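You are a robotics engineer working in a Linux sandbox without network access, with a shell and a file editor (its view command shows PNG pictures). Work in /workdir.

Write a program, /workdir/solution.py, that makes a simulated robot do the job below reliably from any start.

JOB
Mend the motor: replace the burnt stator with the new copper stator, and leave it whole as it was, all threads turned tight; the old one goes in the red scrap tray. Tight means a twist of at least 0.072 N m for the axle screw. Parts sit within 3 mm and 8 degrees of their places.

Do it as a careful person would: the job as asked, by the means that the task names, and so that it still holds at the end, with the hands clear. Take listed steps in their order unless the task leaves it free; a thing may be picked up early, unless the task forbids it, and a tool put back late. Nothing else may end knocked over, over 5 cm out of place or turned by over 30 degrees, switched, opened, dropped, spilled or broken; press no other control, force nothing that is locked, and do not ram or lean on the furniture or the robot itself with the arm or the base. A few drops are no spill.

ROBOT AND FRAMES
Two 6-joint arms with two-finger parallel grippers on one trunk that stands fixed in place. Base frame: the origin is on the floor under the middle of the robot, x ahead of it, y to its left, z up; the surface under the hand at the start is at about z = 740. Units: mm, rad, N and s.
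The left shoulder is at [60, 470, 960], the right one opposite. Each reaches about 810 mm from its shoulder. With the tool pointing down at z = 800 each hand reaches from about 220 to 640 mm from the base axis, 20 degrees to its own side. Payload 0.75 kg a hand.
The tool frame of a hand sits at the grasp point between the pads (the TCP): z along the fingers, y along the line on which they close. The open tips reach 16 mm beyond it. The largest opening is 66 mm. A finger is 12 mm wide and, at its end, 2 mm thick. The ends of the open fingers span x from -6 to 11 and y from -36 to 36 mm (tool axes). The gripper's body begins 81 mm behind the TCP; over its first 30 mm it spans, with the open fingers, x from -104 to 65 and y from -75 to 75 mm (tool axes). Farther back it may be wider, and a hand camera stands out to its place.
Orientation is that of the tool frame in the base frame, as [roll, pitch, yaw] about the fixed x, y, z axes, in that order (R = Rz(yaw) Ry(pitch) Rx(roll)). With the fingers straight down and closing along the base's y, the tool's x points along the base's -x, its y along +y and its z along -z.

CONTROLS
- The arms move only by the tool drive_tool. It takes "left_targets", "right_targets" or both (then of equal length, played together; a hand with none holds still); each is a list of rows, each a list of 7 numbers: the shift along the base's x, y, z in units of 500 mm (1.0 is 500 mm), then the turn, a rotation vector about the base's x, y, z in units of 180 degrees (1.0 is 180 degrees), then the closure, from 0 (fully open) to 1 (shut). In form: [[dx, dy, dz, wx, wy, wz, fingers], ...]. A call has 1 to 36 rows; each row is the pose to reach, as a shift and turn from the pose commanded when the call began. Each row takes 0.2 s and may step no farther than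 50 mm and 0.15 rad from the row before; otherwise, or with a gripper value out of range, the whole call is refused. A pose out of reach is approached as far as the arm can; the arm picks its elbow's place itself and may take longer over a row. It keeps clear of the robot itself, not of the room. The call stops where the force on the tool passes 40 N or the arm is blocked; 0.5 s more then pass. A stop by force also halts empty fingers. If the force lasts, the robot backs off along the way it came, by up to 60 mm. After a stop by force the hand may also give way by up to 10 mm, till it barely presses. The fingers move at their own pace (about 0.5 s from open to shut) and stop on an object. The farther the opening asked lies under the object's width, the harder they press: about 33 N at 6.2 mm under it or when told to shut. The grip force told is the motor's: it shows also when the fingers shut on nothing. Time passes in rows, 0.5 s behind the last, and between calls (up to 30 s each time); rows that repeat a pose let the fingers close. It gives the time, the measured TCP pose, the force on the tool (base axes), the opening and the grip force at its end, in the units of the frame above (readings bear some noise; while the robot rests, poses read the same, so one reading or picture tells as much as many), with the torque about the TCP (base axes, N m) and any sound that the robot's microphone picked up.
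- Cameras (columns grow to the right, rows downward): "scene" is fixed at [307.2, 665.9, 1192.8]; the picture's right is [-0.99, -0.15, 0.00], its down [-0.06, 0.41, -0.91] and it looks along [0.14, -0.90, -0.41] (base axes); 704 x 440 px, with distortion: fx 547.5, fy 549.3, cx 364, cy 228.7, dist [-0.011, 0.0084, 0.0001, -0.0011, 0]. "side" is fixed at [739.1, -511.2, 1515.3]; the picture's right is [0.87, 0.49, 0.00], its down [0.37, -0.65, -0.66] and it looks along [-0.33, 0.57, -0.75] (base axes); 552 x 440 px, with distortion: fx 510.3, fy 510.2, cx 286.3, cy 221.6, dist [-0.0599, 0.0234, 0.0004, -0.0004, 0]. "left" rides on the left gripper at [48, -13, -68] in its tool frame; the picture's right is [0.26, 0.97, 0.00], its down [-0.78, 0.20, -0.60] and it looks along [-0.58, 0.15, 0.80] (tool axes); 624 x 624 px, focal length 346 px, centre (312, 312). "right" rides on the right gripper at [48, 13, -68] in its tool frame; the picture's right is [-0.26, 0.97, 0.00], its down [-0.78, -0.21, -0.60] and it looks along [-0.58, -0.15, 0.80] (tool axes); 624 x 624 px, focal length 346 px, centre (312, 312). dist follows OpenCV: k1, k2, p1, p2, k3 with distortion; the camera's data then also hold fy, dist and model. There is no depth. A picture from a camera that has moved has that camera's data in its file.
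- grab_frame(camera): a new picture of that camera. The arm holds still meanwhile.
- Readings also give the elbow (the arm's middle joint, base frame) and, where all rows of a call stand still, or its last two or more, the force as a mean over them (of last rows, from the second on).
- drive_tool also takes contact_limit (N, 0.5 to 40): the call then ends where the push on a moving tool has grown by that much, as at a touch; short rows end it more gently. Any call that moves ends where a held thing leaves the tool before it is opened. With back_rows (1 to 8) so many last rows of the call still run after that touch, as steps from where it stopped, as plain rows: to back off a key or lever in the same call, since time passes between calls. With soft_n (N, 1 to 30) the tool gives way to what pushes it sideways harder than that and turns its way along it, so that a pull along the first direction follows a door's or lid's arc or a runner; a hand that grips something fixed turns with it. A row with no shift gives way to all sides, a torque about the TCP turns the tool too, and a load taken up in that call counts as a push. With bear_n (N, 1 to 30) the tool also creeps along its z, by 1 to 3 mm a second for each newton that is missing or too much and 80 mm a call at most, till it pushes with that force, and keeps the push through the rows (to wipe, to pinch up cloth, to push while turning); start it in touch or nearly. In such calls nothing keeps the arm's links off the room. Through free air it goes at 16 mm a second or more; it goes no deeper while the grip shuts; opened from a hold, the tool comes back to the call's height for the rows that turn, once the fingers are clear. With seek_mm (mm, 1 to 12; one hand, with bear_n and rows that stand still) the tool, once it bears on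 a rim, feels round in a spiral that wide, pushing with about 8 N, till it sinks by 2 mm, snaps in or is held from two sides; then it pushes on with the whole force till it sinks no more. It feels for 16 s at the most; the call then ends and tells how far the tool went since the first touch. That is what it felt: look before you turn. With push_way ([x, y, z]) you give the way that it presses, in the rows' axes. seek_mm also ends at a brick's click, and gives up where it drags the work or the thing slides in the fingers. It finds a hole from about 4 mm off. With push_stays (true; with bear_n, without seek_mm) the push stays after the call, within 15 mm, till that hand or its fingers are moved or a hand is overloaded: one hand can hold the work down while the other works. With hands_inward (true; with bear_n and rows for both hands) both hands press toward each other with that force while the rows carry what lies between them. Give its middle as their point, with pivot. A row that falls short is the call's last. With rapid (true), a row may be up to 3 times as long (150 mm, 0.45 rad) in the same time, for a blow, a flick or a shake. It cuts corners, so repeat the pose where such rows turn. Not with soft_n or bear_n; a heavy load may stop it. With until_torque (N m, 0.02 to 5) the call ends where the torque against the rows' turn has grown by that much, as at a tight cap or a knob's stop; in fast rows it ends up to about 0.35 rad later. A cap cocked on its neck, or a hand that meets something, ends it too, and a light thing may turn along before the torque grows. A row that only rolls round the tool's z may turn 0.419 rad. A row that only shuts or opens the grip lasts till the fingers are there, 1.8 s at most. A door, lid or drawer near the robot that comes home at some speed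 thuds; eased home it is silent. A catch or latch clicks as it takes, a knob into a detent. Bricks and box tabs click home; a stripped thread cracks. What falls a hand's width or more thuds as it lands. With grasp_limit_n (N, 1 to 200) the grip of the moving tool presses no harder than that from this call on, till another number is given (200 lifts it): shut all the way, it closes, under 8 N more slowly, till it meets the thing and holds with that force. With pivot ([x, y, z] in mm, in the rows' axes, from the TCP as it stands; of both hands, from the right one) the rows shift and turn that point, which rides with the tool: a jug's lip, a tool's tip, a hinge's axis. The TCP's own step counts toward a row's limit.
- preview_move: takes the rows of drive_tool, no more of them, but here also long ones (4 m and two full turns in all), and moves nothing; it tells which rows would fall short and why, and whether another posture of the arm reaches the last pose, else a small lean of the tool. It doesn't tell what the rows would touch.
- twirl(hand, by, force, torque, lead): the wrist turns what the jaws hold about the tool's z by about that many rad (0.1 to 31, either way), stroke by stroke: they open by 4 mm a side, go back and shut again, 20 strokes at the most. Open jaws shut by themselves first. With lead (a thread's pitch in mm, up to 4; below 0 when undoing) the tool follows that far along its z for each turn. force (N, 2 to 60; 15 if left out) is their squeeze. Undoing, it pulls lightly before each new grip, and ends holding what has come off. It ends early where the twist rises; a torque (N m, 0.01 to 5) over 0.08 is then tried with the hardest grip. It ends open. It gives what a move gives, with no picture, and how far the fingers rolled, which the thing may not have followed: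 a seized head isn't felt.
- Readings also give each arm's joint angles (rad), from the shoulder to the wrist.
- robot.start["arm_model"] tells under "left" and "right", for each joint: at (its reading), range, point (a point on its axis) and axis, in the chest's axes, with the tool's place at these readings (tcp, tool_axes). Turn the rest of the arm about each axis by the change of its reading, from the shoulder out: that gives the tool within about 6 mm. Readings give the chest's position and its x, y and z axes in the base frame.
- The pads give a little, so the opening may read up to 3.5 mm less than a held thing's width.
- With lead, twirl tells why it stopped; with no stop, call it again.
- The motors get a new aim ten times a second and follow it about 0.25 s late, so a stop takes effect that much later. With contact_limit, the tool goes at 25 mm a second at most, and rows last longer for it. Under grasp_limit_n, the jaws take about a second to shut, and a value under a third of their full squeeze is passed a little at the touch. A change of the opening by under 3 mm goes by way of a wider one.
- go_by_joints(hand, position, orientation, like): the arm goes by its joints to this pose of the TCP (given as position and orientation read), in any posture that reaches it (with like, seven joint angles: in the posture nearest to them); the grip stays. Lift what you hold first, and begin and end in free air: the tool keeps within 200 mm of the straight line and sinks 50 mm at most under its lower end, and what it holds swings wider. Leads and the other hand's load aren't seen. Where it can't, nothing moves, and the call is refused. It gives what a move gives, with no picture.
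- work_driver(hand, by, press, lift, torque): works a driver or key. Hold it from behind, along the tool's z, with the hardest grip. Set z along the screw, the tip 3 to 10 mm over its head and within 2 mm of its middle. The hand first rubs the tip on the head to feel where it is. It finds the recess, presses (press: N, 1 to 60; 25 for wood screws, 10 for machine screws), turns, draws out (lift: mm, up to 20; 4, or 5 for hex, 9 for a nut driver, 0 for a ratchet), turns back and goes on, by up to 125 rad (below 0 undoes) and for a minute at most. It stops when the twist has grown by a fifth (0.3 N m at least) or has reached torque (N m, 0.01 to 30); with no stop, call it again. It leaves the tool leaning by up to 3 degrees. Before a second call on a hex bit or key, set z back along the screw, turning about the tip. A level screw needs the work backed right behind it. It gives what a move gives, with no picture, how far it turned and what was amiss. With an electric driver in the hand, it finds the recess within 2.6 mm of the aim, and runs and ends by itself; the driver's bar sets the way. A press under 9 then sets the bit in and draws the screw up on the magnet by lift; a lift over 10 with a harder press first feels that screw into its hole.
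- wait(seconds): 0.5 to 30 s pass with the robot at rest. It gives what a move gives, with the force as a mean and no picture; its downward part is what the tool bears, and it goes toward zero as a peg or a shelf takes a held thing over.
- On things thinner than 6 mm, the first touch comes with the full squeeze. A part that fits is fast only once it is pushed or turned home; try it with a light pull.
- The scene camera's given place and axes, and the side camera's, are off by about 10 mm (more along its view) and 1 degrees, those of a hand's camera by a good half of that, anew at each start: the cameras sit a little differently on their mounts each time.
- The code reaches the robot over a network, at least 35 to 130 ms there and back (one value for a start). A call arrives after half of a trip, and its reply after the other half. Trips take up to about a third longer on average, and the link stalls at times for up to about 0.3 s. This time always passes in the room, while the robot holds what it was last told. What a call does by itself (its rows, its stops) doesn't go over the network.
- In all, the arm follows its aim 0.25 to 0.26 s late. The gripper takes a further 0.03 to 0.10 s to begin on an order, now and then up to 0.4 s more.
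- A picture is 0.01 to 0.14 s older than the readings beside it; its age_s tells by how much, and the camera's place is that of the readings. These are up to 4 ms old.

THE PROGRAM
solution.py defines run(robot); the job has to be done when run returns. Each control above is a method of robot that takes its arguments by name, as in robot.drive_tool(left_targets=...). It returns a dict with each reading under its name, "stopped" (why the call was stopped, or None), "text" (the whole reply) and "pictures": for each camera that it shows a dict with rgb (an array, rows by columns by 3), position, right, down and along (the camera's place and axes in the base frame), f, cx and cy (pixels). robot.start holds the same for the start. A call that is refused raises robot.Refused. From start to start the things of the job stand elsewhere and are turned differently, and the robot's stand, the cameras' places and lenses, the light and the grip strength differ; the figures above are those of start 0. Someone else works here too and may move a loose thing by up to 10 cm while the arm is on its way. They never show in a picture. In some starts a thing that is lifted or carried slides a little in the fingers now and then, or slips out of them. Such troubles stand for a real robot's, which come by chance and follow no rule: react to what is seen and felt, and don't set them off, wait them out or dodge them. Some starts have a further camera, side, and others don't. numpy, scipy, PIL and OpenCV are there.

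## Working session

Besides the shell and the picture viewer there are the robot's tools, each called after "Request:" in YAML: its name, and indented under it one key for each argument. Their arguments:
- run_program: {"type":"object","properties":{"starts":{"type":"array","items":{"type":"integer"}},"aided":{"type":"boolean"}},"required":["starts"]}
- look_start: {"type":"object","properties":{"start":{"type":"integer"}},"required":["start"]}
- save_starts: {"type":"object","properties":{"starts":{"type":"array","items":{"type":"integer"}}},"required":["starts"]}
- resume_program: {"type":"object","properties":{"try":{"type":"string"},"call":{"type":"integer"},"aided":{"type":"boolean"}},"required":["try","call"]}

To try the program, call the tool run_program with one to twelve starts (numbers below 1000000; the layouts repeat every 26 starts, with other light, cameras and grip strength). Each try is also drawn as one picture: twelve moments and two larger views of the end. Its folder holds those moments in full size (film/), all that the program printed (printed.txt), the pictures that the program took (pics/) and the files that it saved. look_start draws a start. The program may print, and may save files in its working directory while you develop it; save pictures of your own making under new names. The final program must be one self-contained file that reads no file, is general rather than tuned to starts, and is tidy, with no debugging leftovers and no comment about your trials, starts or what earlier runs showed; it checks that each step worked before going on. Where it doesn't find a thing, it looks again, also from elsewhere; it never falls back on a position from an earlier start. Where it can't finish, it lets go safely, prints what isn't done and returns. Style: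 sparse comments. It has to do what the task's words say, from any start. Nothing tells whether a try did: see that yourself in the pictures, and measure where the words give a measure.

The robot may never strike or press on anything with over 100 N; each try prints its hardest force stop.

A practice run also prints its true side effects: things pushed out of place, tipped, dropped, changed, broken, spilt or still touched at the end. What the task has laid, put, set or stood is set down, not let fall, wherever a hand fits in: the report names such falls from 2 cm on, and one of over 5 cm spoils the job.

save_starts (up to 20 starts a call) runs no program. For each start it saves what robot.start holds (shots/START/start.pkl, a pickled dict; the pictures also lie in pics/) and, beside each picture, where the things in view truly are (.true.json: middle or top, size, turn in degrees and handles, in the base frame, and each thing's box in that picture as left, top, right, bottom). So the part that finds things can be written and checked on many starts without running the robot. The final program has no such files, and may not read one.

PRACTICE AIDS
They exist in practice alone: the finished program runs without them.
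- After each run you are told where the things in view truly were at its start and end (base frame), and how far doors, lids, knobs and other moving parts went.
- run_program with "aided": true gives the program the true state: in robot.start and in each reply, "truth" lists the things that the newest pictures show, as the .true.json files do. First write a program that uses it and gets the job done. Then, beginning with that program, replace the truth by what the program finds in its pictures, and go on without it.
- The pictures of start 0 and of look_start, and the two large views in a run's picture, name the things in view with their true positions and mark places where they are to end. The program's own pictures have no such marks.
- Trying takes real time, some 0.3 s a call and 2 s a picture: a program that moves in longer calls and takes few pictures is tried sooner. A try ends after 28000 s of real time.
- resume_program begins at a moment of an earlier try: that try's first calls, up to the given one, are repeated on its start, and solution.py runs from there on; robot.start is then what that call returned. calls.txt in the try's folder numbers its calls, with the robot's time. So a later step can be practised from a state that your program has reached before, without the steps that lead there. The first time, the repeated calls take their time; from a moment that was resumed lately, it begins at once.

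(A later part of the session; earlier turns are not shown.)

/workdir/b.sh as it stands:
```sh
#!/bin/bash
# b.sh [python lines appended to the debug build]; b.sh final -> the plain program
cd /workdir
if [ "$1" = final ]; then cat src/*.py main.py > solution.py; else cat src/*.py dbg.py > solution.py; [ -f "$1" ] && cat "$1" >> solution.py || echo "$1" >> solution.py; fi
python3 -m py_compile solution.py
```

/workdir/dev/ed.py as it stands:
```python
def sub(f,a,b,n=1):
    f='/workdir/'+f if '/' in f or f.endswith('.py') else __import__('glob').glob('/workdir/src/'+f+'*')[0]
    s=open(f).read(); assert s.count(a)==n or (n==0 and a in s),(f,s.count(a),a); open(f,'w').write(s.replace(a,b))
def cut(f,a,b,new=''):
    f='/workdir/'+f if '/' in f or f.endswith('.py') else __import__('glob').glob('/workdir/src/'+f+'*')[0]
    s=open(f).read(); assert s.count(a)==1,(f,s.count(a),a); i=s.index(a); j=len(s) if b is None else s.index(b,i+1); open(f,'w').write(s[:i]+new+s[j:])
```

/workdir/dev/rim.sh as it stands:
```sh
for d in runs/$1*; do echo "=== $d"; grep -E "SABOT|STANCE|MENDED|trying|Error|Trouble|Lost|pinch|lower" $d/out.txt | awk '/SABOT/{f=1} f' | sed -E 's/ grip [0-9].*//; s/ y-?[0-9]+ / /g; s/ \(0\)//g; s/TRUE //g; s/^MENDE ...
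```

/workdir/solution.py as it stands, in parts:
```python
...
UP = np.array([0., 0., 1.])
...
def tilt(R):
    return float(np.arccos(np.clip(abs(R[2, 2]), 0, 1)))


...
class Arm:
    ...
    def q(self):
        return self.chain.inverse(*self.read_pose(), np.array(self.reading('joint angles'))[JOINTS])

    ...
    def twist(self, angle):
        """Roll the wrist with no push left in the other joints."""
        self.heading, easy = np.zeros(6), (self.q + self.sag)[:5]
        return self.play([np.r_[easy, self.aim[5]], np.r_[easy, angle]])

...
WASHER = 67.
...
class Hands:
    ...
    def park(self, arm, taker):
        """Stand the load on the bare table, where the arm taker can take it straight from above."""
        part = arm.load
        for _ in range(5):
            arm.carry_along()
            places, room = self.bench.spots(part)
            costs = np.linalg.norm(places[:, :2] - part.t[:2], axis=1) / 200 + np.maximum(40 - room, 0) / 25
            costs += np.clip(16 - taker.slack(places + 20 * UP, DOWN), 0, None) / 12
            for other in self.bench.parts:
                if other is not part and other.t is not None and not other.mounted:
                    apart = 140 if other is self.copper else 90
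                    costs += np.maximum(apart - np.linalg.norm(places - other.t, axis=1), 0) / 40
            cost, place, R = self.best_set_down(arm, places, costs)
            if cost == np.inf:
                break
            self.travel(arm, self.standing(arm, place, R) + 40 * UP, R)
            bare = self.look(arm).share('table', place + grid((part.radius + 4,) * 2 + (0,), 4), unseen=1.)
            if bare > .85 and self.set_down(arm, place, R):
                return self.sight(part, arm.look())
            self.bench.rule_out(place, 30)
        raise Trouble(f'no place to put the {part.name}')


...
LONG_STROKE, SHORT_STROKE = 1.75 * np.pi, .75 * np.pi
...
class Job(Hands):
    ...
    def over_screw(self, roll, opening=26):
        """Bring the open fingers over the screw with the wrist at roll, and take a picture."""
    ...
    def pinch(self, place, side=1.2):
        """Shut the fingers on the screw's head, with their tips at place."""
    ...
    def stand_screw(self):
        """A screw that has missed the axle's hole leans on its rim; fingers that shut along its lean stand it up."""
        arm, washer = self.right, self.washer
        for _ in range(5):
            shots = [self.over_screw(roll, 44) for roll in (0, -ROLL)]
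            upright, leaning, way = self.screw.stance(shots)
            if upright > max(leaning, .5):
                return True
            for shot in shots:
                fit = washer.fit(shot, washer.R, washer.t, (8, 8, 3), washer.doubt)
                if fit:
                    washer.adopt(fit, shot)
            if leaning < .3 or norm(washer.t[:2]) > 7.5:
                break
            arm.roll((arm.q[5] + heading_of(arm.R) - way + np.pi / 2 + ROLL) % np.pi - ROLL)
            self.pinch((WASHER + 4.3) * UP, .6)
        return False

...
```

```bash
cd /workdir && bash dev/rim.sh 064 | head -300
```

```text
=== runs/064_start14
SABOTAGE 7.4 [ 7.  3. 64.] t14 [ 8.  3. 68.] t0
    #121 STANCE -0.03 0.52 15 [ 8.  3. 68.] t0 [ 7.  3. 64.] t14
    lower True 2 [-0.79  0.37  0.5 ] F [1.7, 0.4, 3.6]
    #158 STANCE 0.92 0.51 15 [ 0.  0. 66.] t0 [ 0.  0. 62.] t0
ok
SABOTAGE 2.5 [-2.  0. 64.] t14 [-4.  0. 68.] t29
    #198 STANCE 0.06 0.73 180 [-4.  0. 68.] t29 [-2.  0. 64.] t14
    pinch True 2 w 7.9
    #207 STANCE 0.92 0.55 -150 [ 0.  0. 66.] t0 [ 0.  0. 62.] t0
ok
SABOTAGE 2.6 [ 0.  0. 62.] t0 [ 0.  0. 66.] t0
    #242 STANCE 0.94 0.54 -150 [ 0.  0. 66.] t0 [ 0.  0. 62.] t0
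ok
SABOTAGE 7.9 [ 8. -2. 64.] t14 [ 9. -2. 67.] t27
    #281 STANCE 0.02 0.53 -15 [ 9. -2. 67.] t27 [ 8. -2. 64.] t14
    lower True 3 [0.99 0.64 1.48] F [-1.0, -0.7, 11.5]
    #317 STANCE 0.22 0.63 165 [-2.  0. 70.] t20 [ 0.  0. 62.] t0
    pinch True 3 w 7.8
    #327 STANCE 0.33 0.64 180 [-3.  0. 71.] t0 [-2.  0. 64.] t13
    pinch True 3 w 7.4
    #337 STANCE 0.07 0.49 165 [-6.  1. 71.] t21 [-3.  0. 64.] t14
    pinch True 2 w 7.8
    #346 STANCE 0.91 0.54 -150 [ 0.  0. 66.] t0 [ 0.  0. 62.] t0
ok
SABOTAGE 6.8 [ 0. -7. 64.] t15 [ 0. -9. 68.] t19
    #381 STANCE -0.01 0.56 -90 [ 0. -9. 68.] t19 [ 0. -7. 64.] t15
    pinch True 3 w 8.0
    #391 STANCE 0.89 0.54 15 [ 0.  0. 66.] t0 [ 0.  0. 62.] t0
ok
SABOTAGE 1.2 [ 0.  0. 62.] t0 [ 0.  0. 66.] t0
    #427 STANCE 0.89 0.50 -150 [ 0.  0. 66.] t0 [ 0.  0. 62.] t0
ok
SABOTAGE 1.8 [-6. -3. 64.] t15 [-8. -5. 68.] t20
    #462 STANCE 0.02 0.47 -150 [-8. -5. 68.] t20 [-6. -3. 64.] t15
    lower True 2 [-0.04 -0.07  0.37] F [-2.0, -1.2, 9.4]
    #499 STANCE 0.93 0.51 -150 [ 0.  0. 66.] t0 [ 0.  0. 62.] t0
ok
SABOTAGE 2.0 [-1. -1. 64.] t12 [-2. -3. 68.] t25
    #538 STANCE 0.07 0.68 -135 [-2. -3. 68.] t25 [-1. -1. 64.] t12
    pinch True 2 w 7.8
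    #547 STANCE 0.90 0.54 15 [ 0.  0. 66.] t0 [ 0.  0. 62.] t0
ok
SABOTAGE 1.3 [ 0.  0. 62.] t0 [ 0.  0. 66.] t0
    #582 STANCE 0.91 0.52 15 [ 0.  0. 66.] t0 [ 0.  0. 62.] t0
ok
SABOTAGE 3.0 [-2.  1. 64.] t14 [-5.  1. 71.] t15
    #623 STANCE 0.06 0.67 165 [-5.  1. 71.] t15 [-2.  1. 64.] t14
    pinch True 3 w 7.9
    #633 STANCE 0.20 0.61 -30 [ 2. -1. 70.] t22 [ 0.  0. 62.] t0
    pinch True 5 w 7.9
    if s.n > MAX_CALLS: raise RuntimeError('too many calls')
RuntimeError: too many calls
=== runs/064_start2
SABOTAGE 2.0 [ 0. -1. 62.] t0 [ 0.  0. 66.] t0
    #141 STANCE 0.69 0.48 45 [ 0.  0. 66.] t0 [ 0. -1. 62.] t0
ok
SABOTAGE 2.2 [-1.  0. 62.] t0 [ 0.  0. 66.] t0
    #172 STANCE 0.72 0.47 -150 [ 0.  0. 66.] t0 [-1.  0. 62.] t0
ok
SABOTAGE 7.5 [ 1.  8. 64.] t15 [ 0. 10. 67.] t28
    #207 STANCE 0.04 0.30 90 [ 0. 10. 67.] t28 [ 1.  8. 64.] t15
the washer is not where it was; trying again
    #228 STANCE 0.04 0.25 75 [ 0. 10. 67.] t28 [ 1.  8. 64.] t15
    lower True 2 [ 0.28  0.47 -1.5 ] F [-8.7, -8.8, 6.1]
    #285 STANCE 0.70 0.48 45 [ 0.  0. 66.] t0 [ 0.  0. 62.] t0
ok
SABOTAGE 3.0 [ 3. -3. 64.] t15 [ 5. -5. 70.] t32
    #316 STANCE -0.07 0.32 -45 [ 5. -5. 70.] t32 [ 3. -3. 64.] t15
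    pinch True 2 w 7.6
    #325 STANCE 0.63 0.41 -150 [ 0.  0. 66.] t0 [ 0.  0. 62.] t0
ok
SABOTAGE 1.3 [ 0.  0. 62.] t0 [-1.  2. 70.] t21
    #356 STANCE 0.23 0.54 120 [-1.  2. 70.] t21 [ 0.  0. 62.] t0
    pinch True 3 w 8.1
    #366 STANCE 0.16 0.50 150 [-2.  1. 70.] t23 [ 0. -1. 62.] t0
    pinch True 4 w 7.9
    #377 STANCE 0.21 0.49 135 [-1.  1. 70.] t22 [ 0.  0. 62.] t0
    pinch True 5 w 8.0
    #389 STANCE 0.25 0.48 135 [-1.  1. 70.] t22 [ 0.  0. 62.] t0
    pinch True 3 w 8.0
    #399 STANCE 0.23 0.46 135 [-1.  1. 70.] t22 [ 0.  0. 62.] t0
    pinch True 2 w 8.0
    lower True 2 [ 4.07 -1.3   1.21] F [-1.9, -1.4, 9.4]
    #442 STANCE 0.08 0.41 15 [ 6.  1. 70.] t33 [ 3.  1. 64.] t16
    pinch True 2 w 7.8
    #451 STANCE 0.69 0.43 45 [ 0.  0. 66.] t0 [ 0.  0. 62.] t0
ok
SABOTAGE 1.5 [ 0.  0. 62.] t0 [ 0.  0. 66.] t0
    #482 STANCE 0.70 0.48 30 [ 0.  0. 66.] t0 [ 0.  0. 62.] t0
ok
SABOTAGE 9.9 [-9.  5. 64.] t14 [-9.  5. 68.] t0
    #513 STANCE 0.03 0.40 150 [-9.  5. 68.] t0 [-9.  5. 64.] t14
    pinch True 3 w 8.1
    #523 STANCE -0.04 0.53 150 [-7.  3. 68.] t11 [-6.  2. 64.] t15
    lower True 2 [ 0.53  0.73 -1.23] F [1.3, 1.9, 6.3]
    #554 STANCE 0.69 0.47 30 [ 0.  0. 66.] t0 [ 0.  0. 62.] t0
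ok
SABOTAGE 2.3 [-2.  1. 64.] t14 [-3.  2. 68.] t27
    #587 STANCE -0.03 0.56 150 [-3.  2. 68.] t27 [-2.  1. 64.] t14
    pinch True 3 w 7.9
    #597 STANCE 0.66 0.45 30 [ 0.  0. 66.] t0 [ 0.  0. 62.] t0
ok
SABOTAGE 2.6 [ 1. -1. 64.] t12 [ 4. -1. 69.] t30
    #633 STANCE 0.15 0.59 -15 [ 4. -1. 69.] t30 [ 1. -1. 64.] t12
    pinch True 4 w 7.6
    if s.n > MAX_CALLS: raise RuntimeError('too many calls')
RuntimeError: too many calls
=== runs/064_start20
SABOTAGE 5.3 [ 0. -6. 64.] t15 [ 0. -9. 69.] t33
    #129 STANCE 0.01 0.40 -90 [ 0. -9. 69.] t33 [ 0. -6. 64.] t15
    lower True 2 [ 0.22 -0.83 -1.8 ] F [1.0, 0.0, 10.4]
    #173 STANCE 0.75 0.49 0 [ 0.  0. 66.] t0 [ 0.  0. 62.] t0
ok
SABOTAGE 2.5 [ 3. -1. 64.] t15 [ 6. -2. 70.] t34
    #214 STANCE 0.06 0.43 -15 [ 6. -2. 70.] t34 [ 3. -1. 64.] t15
    pinch True 5 w 7.7
    #226 STANCE 0.70 0.47 -165 [ 0.  0. 66.] t0 [ 0.  0. 62.] t0
ok
SABOTAGE 2.5 [ 2. -2. 64.] t14 [ 3. -3. 68.] t32
    #262 STANCE 0.00 0.49 -60 [ 3. -3. 68.] t32 [ 2. -2. 64.] t14
    pinch True 4 w 7.7
    #273 STANCE 0.70 0.47 -165 [ 0.  0. 66.] t0 [ 0.  0. 62.] t0
ok
SABOTAGE 1.1 [ 0.  0. 62.] t0 [ 0.  0. 66.] t0
    #308 STANCE 0.77 0.47 -165 [ 0.  0. 66.] t0 [ 0.  0. 62.] t0
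ok
SABOTAGE 1.1 [ 0.  0. 62.] t0 [ 0.  0. 66.] t0
    #350 STANCE 0.80 0.50 0 [ 0.  0. 66.] t0 [ 0.  0. 62.] t0
ok
SABOTAGE 3.1 [ 0.  0. 62.] t0 [ 0.  0. 66.] t0
    #393 STANCE 0.79 0.51 0 [ 0.  0. 66.] t0 [ 0.  0. 62.] t0
ok
SABOTAGE 1.7 [ 1. -3. 64.] t14 [ 0. -6. 70.] t31
    #434 STANCE -0.07 0.51 -90 [ 0. -6. 70.] t31 [ 1. -3. 64.] t14
    pinch True 7 w 7.9
    #448 STANCE 0.73 0.49 0 [ 0.  0. 66.] t0 [ 0.  0. 62.] t0
ok
SABOTAGE 2.1 [-2.  0. 64.] t13 [-5.  0. 71.] t15
    #482 STANCE 0.15 0.48 180 [-5.  0. 71.] t15 [-2.  0. 64.] t13
    pinch True 2 w 8.2
    #491 STANCE 0.09 0.45 180 [-7.  0. 70.] t34 [-3.  0. 64.] t15
    pinch True 5 w 8.1
    #503 STANCE 0.74 0.48 0 [ 0.  0. 66.] t0 [ 0.  0. 62.] t0
ok
SABOTAGE 1.1 [ 0.  0. 62.] t0 [ 0.  0. 66.] t0
    #539 STANCE 0.75 0.49 0 [ 0.  0. 66.] t0 [ 0.  0. 62.] t0
ok
SABOTAGE 2.2 [ 0.  1. 62.] t0 [-1. -2. 70.] t23
    #579 STANCE 0.24 0.52 -105 [-1. -2. 70.] t23 [ 0.  1. 62.] t0
    pinch True 2 w 7.7
    #588 STANCE 0.20 0.46 -105 [-1. -2. 70.] t22 [ 0.  1. 62.] t0
    pinch False 6 w 43.7
    #601 STANCE 0.22 0.52 -105 [-1. -2. 70.] t22 [ 0.  1. 62.] t0
    pinch True 7 w 8.0
    #615 STANCE 0.70 0.49 0 [ 0.  0. 66.] t0 [ 0.  0. 62.] t0
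ok
SABOTAGE 2.9 [-3. -1. 64.] t14 [-3. -2. 71.] t0
    if s.n > MAX_CALLS: raise RuntimeError('too many calls')
RuntimeError: too many calls
=== runs/064_start25
SABOTAGE 5.8 [-3. -6. 64.] t14 [-3. -8. 68.] t14
    #121 STANCE -0.00 0.47 -105 [-3. -8. 68.] t14 [-3. -6. 64.] t14
the washer doesn't lie true in the fingers; trying again
the washer doesn't lie true in the fingers; trying again
    lower True 3 [0.68 0.7  1.08] F [-3.5, -2.5, 10.3]
    #191 STANCE 0.21 0.56 135 [-2.  1. 70.] t18 [ 0.  0. 62.] t0
    pinch True 6 w 8.0
    #204 STANCE 0.68 0.46 -15 [ 0.  0. 66.] t0 [ 0.  0. 62.] t0
ok
SABOTAGE 5.7 [ 5. -5. 64.] t14 [ 7. -7. 69.] t34
    #240 STANCE 0.01 0.33 -45 [ 7. -7. 69.] t34 [ 5. -5. 64.] t14
    lower True 2 [ 0.43 -0.01 -0.34] F [-2.0, -0.8, 11.0]
    #277 STANCE 0.75 0.54 -15 [ 0.  0. 66.] t0 [ 0.  0. 62.] t0
ok
the washer doesn't come up; trying again
the washer doesn't come up; trying again
the washer doesn't come up; trying again
the washer slipped out of the fingers; trying again
SABOTAGE 1.7 [ 0.  0. 62.] t0 [ 0.  0. 66.] t0
    #398 STANCE 0.74 0.52 -165 [ 0.  0. 66.] t0 [ 0.  0. 62.] t0
ok
SABOTAGE 3.1 [ 1.  3. 64.] t15 [ 1.  6. 70.] t33
    #439 STANCE -0.02 0.49 90 [ 1.  6. 70.] t33 [ 1.  3. 64.] t15
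    pinch True 6 w 8.0
    #452 STANCE 0.71 0.46 -15 [ 0.  0. 66.] t0 [ 0.  0. 62.] t0
ok
SABOTAGE 2.2 [ 3. -3. 64.] t14 [ 5. -5. 70.] t33
    #487 STANCE -0.06 0.39 -45 [ 5. -5. 70.] t33 [ 3. -3. 64.] t14
    pinch True 2 w 8.0
    #496 STANCE 0.69 0.47 -165 [ 0.  0. 66.] t0 [ 0.  0. 62.] t0
ok
SABOTAGE 3.2 [-3. -1. 64.] t13 [-5.  0. 71.] t15
    #531 STANCE 0.18 0.50 180 [-5.  0. 71.] t15 [-3. -1. 64.] t13
    pinch True 2 w 8.0
    #540 STANCE 0.13 0.60 180 [-4.  0. 68.] t28 [-2.  0. 64.] t13
    pinch True 2 w 8.3
    #549 STANCE 0.70 0.49 -165 [ 0.  0. 66.] t0 [ 0.  0. 62.] t0
ok
SABOTAGE 9.5 [10.  3. 64.] t13 [11.  3. 68.] t0
    #587 STANCE 0.05 0.58 15 [11.  3. 68.] t0 [10.  3. 64.] t13
    lower True 2 [0.89 0.51 0.61] F [-0.1, 0.9, 6.1]
    #624 STANCE 0.78 0.55 -15 [ 0.  0. 66.] t0 [ 0.  0. 62.] t0
ok
    if s.n > MAX_CALLS: raise RuntimeError('too many calls')
RuntimeError: too many calls
=== runs/064_start5
SABOTAGE 2.8 [ 3. -1. 64.] t14 [ 4. -1. 67.] t30
    #127 STANCE -0.00 0.66 -15 [ 4. -1. 67.] t30 [ 3. -1. 64.] t14
    pinch True 7 w 8.0
    #141 STANCE 0.77 0.41 15 [ 0.  0. 66.] t0 [ 0.  0. 62.] t0
ok
the washer slipped out of the fingers; trying again
the washer slipped out of the fingers; trying again
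    pinch True 3 w 7.6
    pinch True 1 w 8.0
SABOTAGE 1.1 [ 0.  0. 62.] t0 [ 0.  0. 66.] t0
    #243 STANCE 0.83 0.50 -150 [ 0.  0. 66.] t0 [ 0.  0. 62.] t0
ok
SABOTAGE 1.4 [ 0.  0. 62.] t0 [ 0.  0. 66.] t0
    #280 STANCE 0.86 0.52 15 [ 0.  0. 66.] t0 [ 0.  0. 62.] t0
ok
SABOTAGE 3.2 [ 2. -4. 64.] t16 [ 4. -6. 70.] t34
    #319 STANCE -0.03 0.51 -60 [ 4. -6. 70.] t34 [ 2. -4. 64.] t16
    pinch True 3 w 8.4
    #329 STANCE 0.00 0.53 -30 [ 6. -5. 68.] t14 [ 4. -4. 64.] t15
    pinch True 4 w 8.7
    #340 STANCE 0.01 0.50 -45 [ 6. -6. 68.] t16 [ 5. -4. 64.] t15
    pinch True 3 w 8.1
    #350 STANCE -0.02 0.51 -45 [ 6. -5. 68.] t11 [ 4. -4. 64.] t15
    lower True 2 [ 1.28  1.35 -2.55] F [0.1, 0.3, 7.1]
    #390 STANCE 0.27 0.58 75 [ 0.  2. 69.] t20 [ 0.  0. 62.] t0
    pinch True 5 w 7.9
    #402 STANCE 0.63 0.49 -150 [ 0.  0. 66.] t0 [ 0.  0. 62.] t0
ok
SABOTAGE 2.3 [ 2. -1. 64.] t14 [ 4. -2. 67.] t30
    #438 STANCE 0.02 0.60 -30 [ 4. -2. 67.] t30 [ 2. -1. 64.] t14
    pinch True 7 w 7.8
    #452 STANCE 0.79 0.48 15 [ 0.  0. 66.] t0 [ 0.  0. 62.] t0
ok
SABOTAGE 2.5 [ 2.  1. 64.] t14 [ 4.  2. 68.] t30
    #489 STANCE 0.09 0.67 30 [ 4.  2. 68.] t30 [ 2.  1. 64.] t14
    pinch True 2 w 7.8
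    #498 STANCE 0.77 0.45 15 [ 0.  0. 66.] t0 [ 0.  0. 62.] t0
ok
SABOTAGE 1.6 [ 0.  0. 62.] t0 [ 0.  0. 66.] t0
    #535 STANCE 0.86 0.50 15 [ 0.  0. 66.] t0 [ 0.  0. 62.] t0
ok
SABOTAGE 9.9 [ 8. -7. 64.] t13 [ 9. -8. 67.] t30
    #574 STANCE 0.12 0.17 -135 [ 9. -8. 67.] t30 [ 8. -7. 64.] t13
the washer is not where it was; trying again
    #601 STANCE 0.12 0.18 -150 [ 9. -8. 67.] t30 [ 8. -7. 64.] t13
    lower True 2 [ 0.84  0.47 -0.66] F [-1.0, -0.4, 7.5]
    #636 STANCE 0.62 0.54 15 [ 0.  0. 66.] t0 [ 0.  0. 62.] t0
ok
    if s.n > MAX_CALLS: raise RuntimeError('too many calls')
RuntimeError: too many calls
=== runs/064_start9
SABOTAGE 2.5 [-3.  4. 64.] t15 [-5.  7. 70.] t33
    #127 STANCE -0.02 0.34 120 [-5.  7. 70.] t33 [-3.  4. 64.] t15
    pinch True 3 w 7.6
    #137 STANCE -0.04 0.31 150 [-6.  5. 70.] t29 [-3.  3. 64.] t14
    pinch True 3 w 7.2
    #147 STANCE 0.00 0.40 135 [-6.  6. 68.] t17 [-5.  5. 64.] t14
    lower True 2 [-0.05  0.32  0.61] F [-2.5, -2.6, 2.7]
    #183 STANCE 0.80 0.47 15 [ 0.  0. 66.] t0 [ 0.  1. 62.] t0
ok
SABOTAGE 2.0 [-4.  0. 64.] t16 [-8.  0. 70.] t34
    #220 STANCE 0.04 0.45 180 [-8.  0. 70.] t34 [-4.  0. 64.] t16
    pinch True 7 w 7.7
    #234 STANCE 0.77 0.47 15 [ 0.  0. 66.] t0 [ 0.  0. 62.] t0
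ok
SABOTAGE 2.6 [-1. -6. 64.] t15 [-1. -8. 68.] t17
    #271 STANCE -0.05 0.59 -105 [-1. -8. 68.] t17 [-1. -6. 64.] t15
    lower True 2 [ 0.36  1.38 -0.08] F [4.9, 3.2, 7.5]
    #337 STANCE 0.84 0.50 15 [ 0.  0. 66.] t0 [ 0.  0. 62.] t0
ok
SABOTAGE 1.0 [ 0.  0. 62.] t0 [ 0.  0. 66.] t0
    #383 STANCE 0.81 0.48 15 [ 0.  0. 66.] t0 [ 0.  0. 62.] t0
ok
SABOTAGE 1.7 [ 0.  0. 62.] t0 [-1. -2. 70.] t21
    #424 STANCE 0.22 0.68 -120 [-1. -2. 70.] t21 [ 0.  0. 62.] t0
    pinch True 3 w 7.8
    #434 STANCE 0.77 0.49 15 [ 0.  0. 66.] t0 [ 0.  0. 62.] t0
ok
SABOTAGE 2.8 [-1.  2. 64.] t14 [-2.  4. 68.] t32
    #471 STANCE -0.05 0.55 120 [-2.  4. 68.] t32 [-1.  2. 64.] t14
    pinch True 7 w 7.8
    #485 STANCE 0.76 0.51 0 [ 0.  0. 66.] t0 [ 0.  0. 62.] t0
ok
SABOTAGE 1.5 [ 0.  0. 62.] t0 [ 0.  0. 66.] t0
    #520 STANCE 0.81 0.51 15 [ 0.  0. 66.] t0 [ 0.  0. 62.] t0
ok
SABOTAGE 1.6 [ 0.  0. 62.] t0 [ 0.  0. 66.] t0
    #554 STANCE 0.83 0.49 -150 [ 0.  0. 66.] t0 [ 0.  0. 62.] t0
ok
SABOTAGE 2.0 [ 0.  0. 62.] t0 [ 0.  0. 66.] t0
    #589 STANCE 0.86 0.52 15 [ 0.  0. 66.] t0 [ 0.  0. 62.] t0
ok
SABOTAGE 1.9 [ 0.  0. 62.] t0 [-2.  1. 70.] t21
```

```bash
cd /workdir && python3 - <<'E'
exec(open('/workdir/dev/ed.py').read())
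sub('g', """        for _ in range(5):
            shots = [self.over_screw(roll, 44)""", """        for count in range(5):
            shots = [self.over_screw(roll, 44)""")
sub('g', """            self.pinch((WASHER + 4.3) * UP, .6)
""", """            if self.pinch((WASHER + 4.3) * UP, .6) and count and tilt(washer.R) < .1:
                arm.twist(arm.q[5] + SHORT_STROKE)
""")
E
./b.sh "MAX_CALLS=900" && python3 -c "import ast;ast.parse(open('solution.py').read())" && cat s.py | head -60
```

```text
import sys,glob,re,os
D=sorted(glob.glob('/workdir/runs/*')); n=sys.argv[1] if len(sys.argv)>1 else os.path.basename(D[-1])[:3]
for d in sorted((d for d in D if os.path.basename(d).startswith(n)),key=lambda d:int(re.findall(r'start(\d+)',d)[0])):
    f=d+'/out.txt'
    L=open(f if os.path.exists(f) else d+'/printed.txt').read().split('\n'); step=''
    print('==',os.path.basename(d),' '.join(re.findall(r'call (\d+)',l)[0] for l in L if l.startswith(('STEP','DONE'))),'land-fail',sum('land False' in l for l in L),[l for l in L if l.startswith('DONE')] or 'NOT DONE')
    call=''
    for i,l in enumerate(L):
        if l.startswith('STEP'): step=l[5:7].strip()
        m=re.search(r'#(\d+)',l); call=m.group(1) if m else call
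        if l and not l.startswith(('STEP','DONE','   ','  File')) : print('   s%s #%s L%d'%(step,call,i+1),l[:230])
```

Request:
run_program:
  starts: [210,216,217,218,219,220,221,222]
  aided: true

```text
start 210: the program ran to its end; ended at 622 s after 445 calls; force stops 0; side effects: none; picture: runs/065_start210/film.png
truly, at the start (base frame, mm): copper stator middle [527.0, -3.0, 754.0], turned 79.0 degrees; ball bearing middle [465.0, -50.0, 798.0], turned -90.0 degrees; rotor bell middle [465.0, -50.0, 792.0], turned -90.0 degrees; brass cup washer middle [465.0, -50.0, 812.0], turned -90.0 degrees; axle screw middle [465.0, -50.0, 811.0], turned -90.0 degrees; burnt stator middle [465.0, -50.0, 784.0], turned -90.0 degrees; scrap top [350.0, 138.0, 744.0], turned -114.0 degrees; yellow screwdriver middle [415.0, -273.0, 824.0], turned -61.0 degrees; red scrap tray middle [350.0, 138.0, 756.0], turned -114.0 degrees; stator holder middle [480.0, 165.0, 749.0], turned -90.0 degrees; screwdriver holder middle [405.0, -256.0, 768.0], turned -61.0 degrees
truly, at the end (base frame, mm): copper stator middle [465.0, -51.0, 784.0], turned 60.0 degrees; ball bearing middle [465.0, -50.0, 798.0], turned -75.0 degrees; rotor bell middle [466.0, -50.0, 792.0], turned -90.0 degrees; brass cup washer middle [466.0, -50.0, 812.0], turned -90.0 degrees; axle screw middle [465.0, -50.0, 811.0], turned -63.0 degrees; burnt stator middle [338.0, 111.0, 752.0], turned -91.0 degrees; scrap top [350.0, 138.0, 744.0], turned -114.0 degrees; yellow screwdriver middle [415.0, -273.0, 824.0], turned -61.0 degrees; screwdriver holder middle [405.0, -256.0, 768.0], turned -61.0 degrees; red scrap tray middle [350.0, 138.0, 756.0], turned -114.0 degrees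; stator holder middle [480.0, 165.0, 749.0], turned -90.0 degrees

start 216: the program ran to its end; ended at 541 s after 384 calls; force stops 0; side effects: none; picture: runs/065_start216/film.png
truly, at the start (base frame, mm): copper stator middle [567.0, -31.0, 755.0], turned 7.0 degrees; rotor bell middle [565.0, -200.0, 792.0], turned -90.0 degrees; brass cup washer middle [565.0, -200.0, 812.0], turned -90.0 degrees; axle screw middle [565.0, -200.0, 811.0], turned -90.0 degrees; scrap top [450.0, -39.0, 744.0], turned -104.0 degrees; yellow screwdriver middle [576.0, -375.0, 824.0], turned -91.0 degrees; screwdriver holder middle [576.0, -355.0, 768.0], turned -91.0 degrees; red scrap tray middle [450.0, -39.0, 756.0], turned -104.0 degrees; motor leaflet middle [740.0, -70.0, 873.0], turned -90.0 degrees; stator holder middle [587.0, 19.0, 749.0], turned -79.0 degrees
truly, at the end (base frame, mm): copper stator middle [565.0, -200.0, 784.0], turned 60.0 degrees; rotor bell middle [565.0, -200.0, 792.0], turned -90.0 degrees; brass cup washer middle [565.0, -199.0, 812.0], turned -176.0 degrees; axle screw middle [565.0, -200.0, 811.0], turned 17.0 degrees; burnt stator middle [454.0, -35.0, 752.0], turned -89.0 degrees; scrap top [450.0, -39.0, 744.0], turned -104.0 degrees; yellow screwdriver middle [576.0, -375.0, 824.0], turned -91.0 degrees; screwdriver holder middle [576.0, -355.0, 768.0], turned -91.0 degrees

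start 217: the program ran to its end; ended at 465 s after 325 calls; force stops 0; side effects: none; picture: runs/065_start217/film.png
truly, at the start (base frame, mm): copper stator middle [328.0, -88.0, 749.0], turned -114.0 degrees; ball bearing middle [465.0, -100.0, 798.0], turned -90.0 degrees; rotor bell middle [465.0, -100.0, 792.0], turned -90.0 degrees; brass cup washer middle [465.0, -100.0, 812.0], turned -90.0 degrees; axle screw middle [465.0, -100.0, 811.0], turned -90.0 degrees; burnt stator middle [465.0, -100.0, 784.0], turned -90.0 degrees; scrap top [318.0, 121.0, 744.0], turned -87.0 degrees; red scrap tray middle [318.0, 121.0, 756.0], turned -87.0 degrees; stator holder middle [480.0, 115.0, 749.0], turned -90.0 degrees; yellow screwdriver middle [461.0, -319.0, 824.0], turned -90.0 degrees; screwdriver holder middle [461.0, -299.0, 768.0], turned -90.0 degrees
truly, at the end (base frame, mm): copper stator middle [465.0, -100.0, 784.0], turned -120.0 degrees; ball bearing middle [465.0, -100.0, 798.0], turned -91.0 degrees; rotor bell middle [465.0, -100.0, 792.0], turned -91.0 degrees; brass cup washer middle [465.0, -100.0, 812.0], turned -102.0 degrees; axle screw middle [465.0, -100.0, 811.0], turned 89.0 degrees; burnt stator middle [313.0, 113.0, 752.0], turned -87.0 degrees; scrap top [318.0, 121.0, 744.0], turned -87.0 degrees; yellow screwdriver middle [461.0, -319.0, 824.0], turned -90.0 degrees; screwdriver holder middle [461.0, -299.0, 768.0], turned -90.0 degrees; red scrap tray middle [318.0, 121.0, 756.0], turned -87.0 degrees; stator holder middle [480.0, 115.0, 749.0], turned -90.0 degrees

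start 218: the program ran to its end; ended at 568 s after 403 calls; force stops 0; side effects: none; picture: runs/065_start218/film.png
truly, at the start (base frame, mm): copper stator middle [590.0, -126.0, 749.0], turned 10.0 degrees; ball bearing middle [465.0, -100.0, 798.0], turned -90.0 degrees; rotor bell middle [465.0, -100.0, 792.0], turned -90.0 degrees; brass cup washer middle [465.0, -100.0, 812.0], turned -90.0 degrees; axle screw middle [465.0, -100.0, 811.0], turned -90.0 degrees; burnt stator middle [465.0, -100.0, 784.0], turned -90.0 degrees; scrap top [347.0, 217.0, 744.0], turned -57.0 degrees; yellow screwdriver middle [370.0, -292.0, 824.0], turned -80.0 degrees; screwdriver holder middle [366.0, -273.0, 768.0], turned -80.0 degrees; red scrap tray middle [347.0, 217.0, 756.0], turned -57.0 degrees; stator holder middle [480.0, 115.0, 749.0], turned -90.0 degrees
truly, at the end (base frame, mm): copper stator middle [465.0, -100.0, 784.0], turned -30.0 degrees; ball bearing middle [465.0, -100.0, 798.0], turned -92.0 degrees; rotor bell middle [466.0, -100.0, 792.0], turned -90.0 degrees; brass cup washer middle [465.0, -99.0, 812.0], turned -173.0 degrees; axle screw middle [465.0, -100.0, 811.0], turned -13.0 degrees; burnt stator middle [350.0, 217.0, 752.0], turned -41.0 degrees; scrap top [347.0, 217.0, 744.0], turned -57.0 degrees; yellow screwdriver middle [370.0, -292.0, 824.0], turned -80.0 degrees; screwdriver holder middle [366.0, -273.0, 768.0], turned -80.0 degrees; red scrap tray middle [347.0, 217.0, 756.0], turned -57.0 degrees; stator holder middle [480.0, 115.0, 749.0], turned -90.0 degrees

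start 219: the program ran to its end; ended at 570 s after 407 calls; force stops 0; side effects: none; picture: runs/065_start219/film.png
truly, at the start (base frame, mm): copper stator middle [588.0, -191.0, 749.0], turned 131.0 degrees; rotor bell middle [515.0, -150.0, 792.0], turned -90.0 degrees; brass cup washer middle [515.0, -150.0, 812.0], turned -90.0 degrees; axle screw middle [515.0, -150.0, 811.0], turned -90.0 degrees; scrap top [364.0, 58.0, 744.0], turned -101.0 degrees; yellow screwdriver middle [435.0, -307.0, 824.0], turned -54.0 degrees; screwdriver holder middle [424.0, -291.0, 768.0], turned -54.0 degrees; red scrap tray middle [364.0, 58.0, 756.0], turned -101.0 degrees; stator holder middle [530.0, 65.0, 749.0], turned -90.0 degrees; motor leaflet middle [777.0, -267.0, 873.0], turned -76.0 degrees
truly, at the end (base frame, mm): copper stator middle [515.0, -150.0, 784.0], turned 148.0 degrees; ball bearing middle [515.0, -150.0, 798.0], turned -105.0 degrees; rotor bell middle [515.0, -150.0, 792.0], turned -90.0 degrees; brass cup washer middle [515.0, -150.0, 812.0], turned -90.0 degrees; axle screw middle [515.0, -150.0, 811.0], turned 6.0 degrees; burnt stator middle [365.0, 48.0, 752.0], turned -90.0 degrees; scrap top [364.0, 58.0, 744.0], turned -101.0 degrees; yellow screwdriver middle [435.0, -307.0, 824.0], turned -54.0 degrees; screwdriver holder middle [424.0, -291.0, 768.0], turned -54.0 degrees; red scrap tray middle [364.0, 58.0, 756.0], turned -101.0 degrees

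start 220: the program ran to its end; ended at 594 s after 426 calls; force stops 0; side effects: none; picture: runs/065_start220/film.png
truly, at the start (base frame, mm): copper stator middle [403.0, -77.0, 754.0], turned 91.0 degrees; ball bearing middle [465.0, -100.0, 798.0], turned -90.0 degrees; rotor bell middle [465.0, -100.0, 792.0], turned -90.0 degrees; brass cup washer middle [465.0, -100.0, 812.0], turned -90.0 degrees; axle screw middle [465.0, -100.0, 811.0], turned -90.0 degrees; burnt stator middle [465.0, -100.0, 784.0], turned -90.0 degrees; scrap top [335.0, 96.0, 744.0], turned -77.0 degrees; red scrap tray middle [335.0, 96.0, 756.0], turned -77.0 degrees; yellow screwdriver middle [558.0, -278.0, 824.0], turned -82.0 degrees; stator holder middle [480.0, 115.0, 749.0], turned -90.0 degrees; screwdriver holder middle [555.0, -259.0, 768.0], turned -82.0 degrees
truly, at the end (base frame, mm): copper stator middle [465.0, -100.0, 784.0], turned 90.0 degrees; ball bearing middle [465.0, -100.0, 798.0], turned -106.0 degrees; rotor bell middle [465.0, -100.0, 792.0], turned -90.0 degrees; brass cup washer middle [465.0, -100.0, 812.0], turned -90.0 degrees; axle screw middle [465.0, -100.0, 811.0], turned 155.0 degrees; burnt stator middle [338.0, 88.0, 752.0], turned -89.0 degrees; scrap top [335.0, 96.0, 744.0], turned -77.0 degrees; yellow screwdriver middle [558.0, -278.0, 824.0], turned -82.0 degrees; screwdriver holder middle [555.0, -259.0, 768.0], turned -82.0 degrees; red scrap tray middle [335.0, 96.0, 756.0], turned -77.0 degrees; stator holder middle [480.0, 115.0, 749.0], turned -90.0 degrees

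start 221: the program ran to its end; ended at 438 s after 314 calls; force stops 0; side effects: none; picture: runs/065_start221/film.png
truly, at the start (base frame, mm): copper stator middle [364.0, -11.0, 749.0], turned -157.0 degrees; ball bearing middle [465.0, -100.0, 798.0], turned -90.0 degrees; rotor bell middle [465.0, -100.0, 792.0], turned -90.0 degrees; brass cup washer middle [465.0, -100.0, 812.0], turned -90.0 degrees; axle screw middle [465.0, -100.0, 811.0], turned -90.0 degrees; burnt stator middle [465.0, -100.0, 784.0], turned -90.0 degrees; scrap top [348.0, 138.0, 744.0], turned -56.0 degrees; red scrap tray middle [348.0, 138.0, 756.0], turned -56.0 degrees; yellow screwdriver middle [340.0, -339.0, 824.0], turned -110.0 degrees; stator holder middle [480.0, 115.0, 749.0], turned -90.0 degrees; screwdriver holder middle [347.0, -320.0, 768.0], turned -110.0 degrees
truly, at the end (base frame, mm): copper stator middle [465.0, -100.0, 784.0], turned -150.0 degrees; ball bearing middle [465.0, -100.0, 798.0], turned -88.0 degrees; rotor bell middle [465.0, -100.0, 792.0], turned -90.0 degrees; brass cup washer middle [465.0, -100.0, 812.0], turned -90.0 degrees; axle screw middle [465.0, -100.0, 811.0], turned 36.0 degrees; burnt stator middle [346.0, 109.0, 752.0], turned -57.0 degrees; scrap top [348.0, 136.0, 744.0], turned -56.0 degrees; yellow screwdriver middle [340.0, -339.0, 824.0], turned -110.0 degrees; screwdriver holder middle [347.0, -320.0, 768.0], turned -110.0 degrees; red scrap tray middle [348.0, 136.0, 756.0], turned -56.0 degrees; stator holder middle [480.0, 115.0, 749.0], turned -90.0 degrees

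start 222: the program ran to its end; ended at 247 s after 214 calls; force stops 0; side effects: none; picture: runs/065_start222/film.png
truly, at the start (base frame, mm): copper stator middle [483.0, 187.0, 749.0], turned 150.0 degrees; ball bearing middle [465.0, -100.0, 798.0], turned -90.0 degrees; rotor bell middle [465.0, -100.0, 792.0], turned -90.0 degrees; brass cup washer middle [465.0, -100.0, 812.0], turned -90.0 degrees; axle screw middle [465.0, -100.0, 811.0], turned -90.0 degrees; burnt stator middle [465.0, -100.0, 784.0], turned -90.0 degrees; scrap top [358.0, 172.0, 744.0], turned -95.0 degrees; red scrap tray middle [358.0, 172.0, 756.0], turned -95.0 degrees; stator holder middle [480.0, 115.0, 749.0], turned -90.0 degrees; yellow screwdriver middle [392.0, -376.0, 824.0], turned -82.0 degrees; screwdriver holder middle [389.0, -356.0, 768.0], turned -82.0 degrees; motor leaflet middle [666.0, -51.0, 873.0], turned -94.0 degrees
truly, at the end (base frame, mm): copper stator middle [483.0, 187.0, 749.0], turned 150.0 degrees; ball bearing middle [465.0, -100.0, 798.0], turned -90.0 degrees; rotor bell middle [465.0, -100.0, 792.0], turned -90.0 degrees; brass cup washer middle [465.0, -100.0, 812.0], turned -90.0 degrees; axle screw middle [465.0, -100.0, 811.0], turned -90.0 degrees; burnt stator middle [465.0, -100.0, 784.0], turned -90.0 degrees; scrap top [358.0, 172.0, 744.0], turned -95.0 degrees; stator holder middle [480.0, 115.0, 749.0], turned -90.0 degrees; yellow screwdriver middle [392.0, -376.0, 824.0], turned -82.0 degrees; red scrap tray middle [358.0, 172.0, 756.0], turned -95.0 degrees; motor leaflet middle [666.0, -51.0, 873.0], turned -94.0 degrees; screwdriver holder middle [389.0, -356.0, 768.0], turned -82.0 degrees
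```

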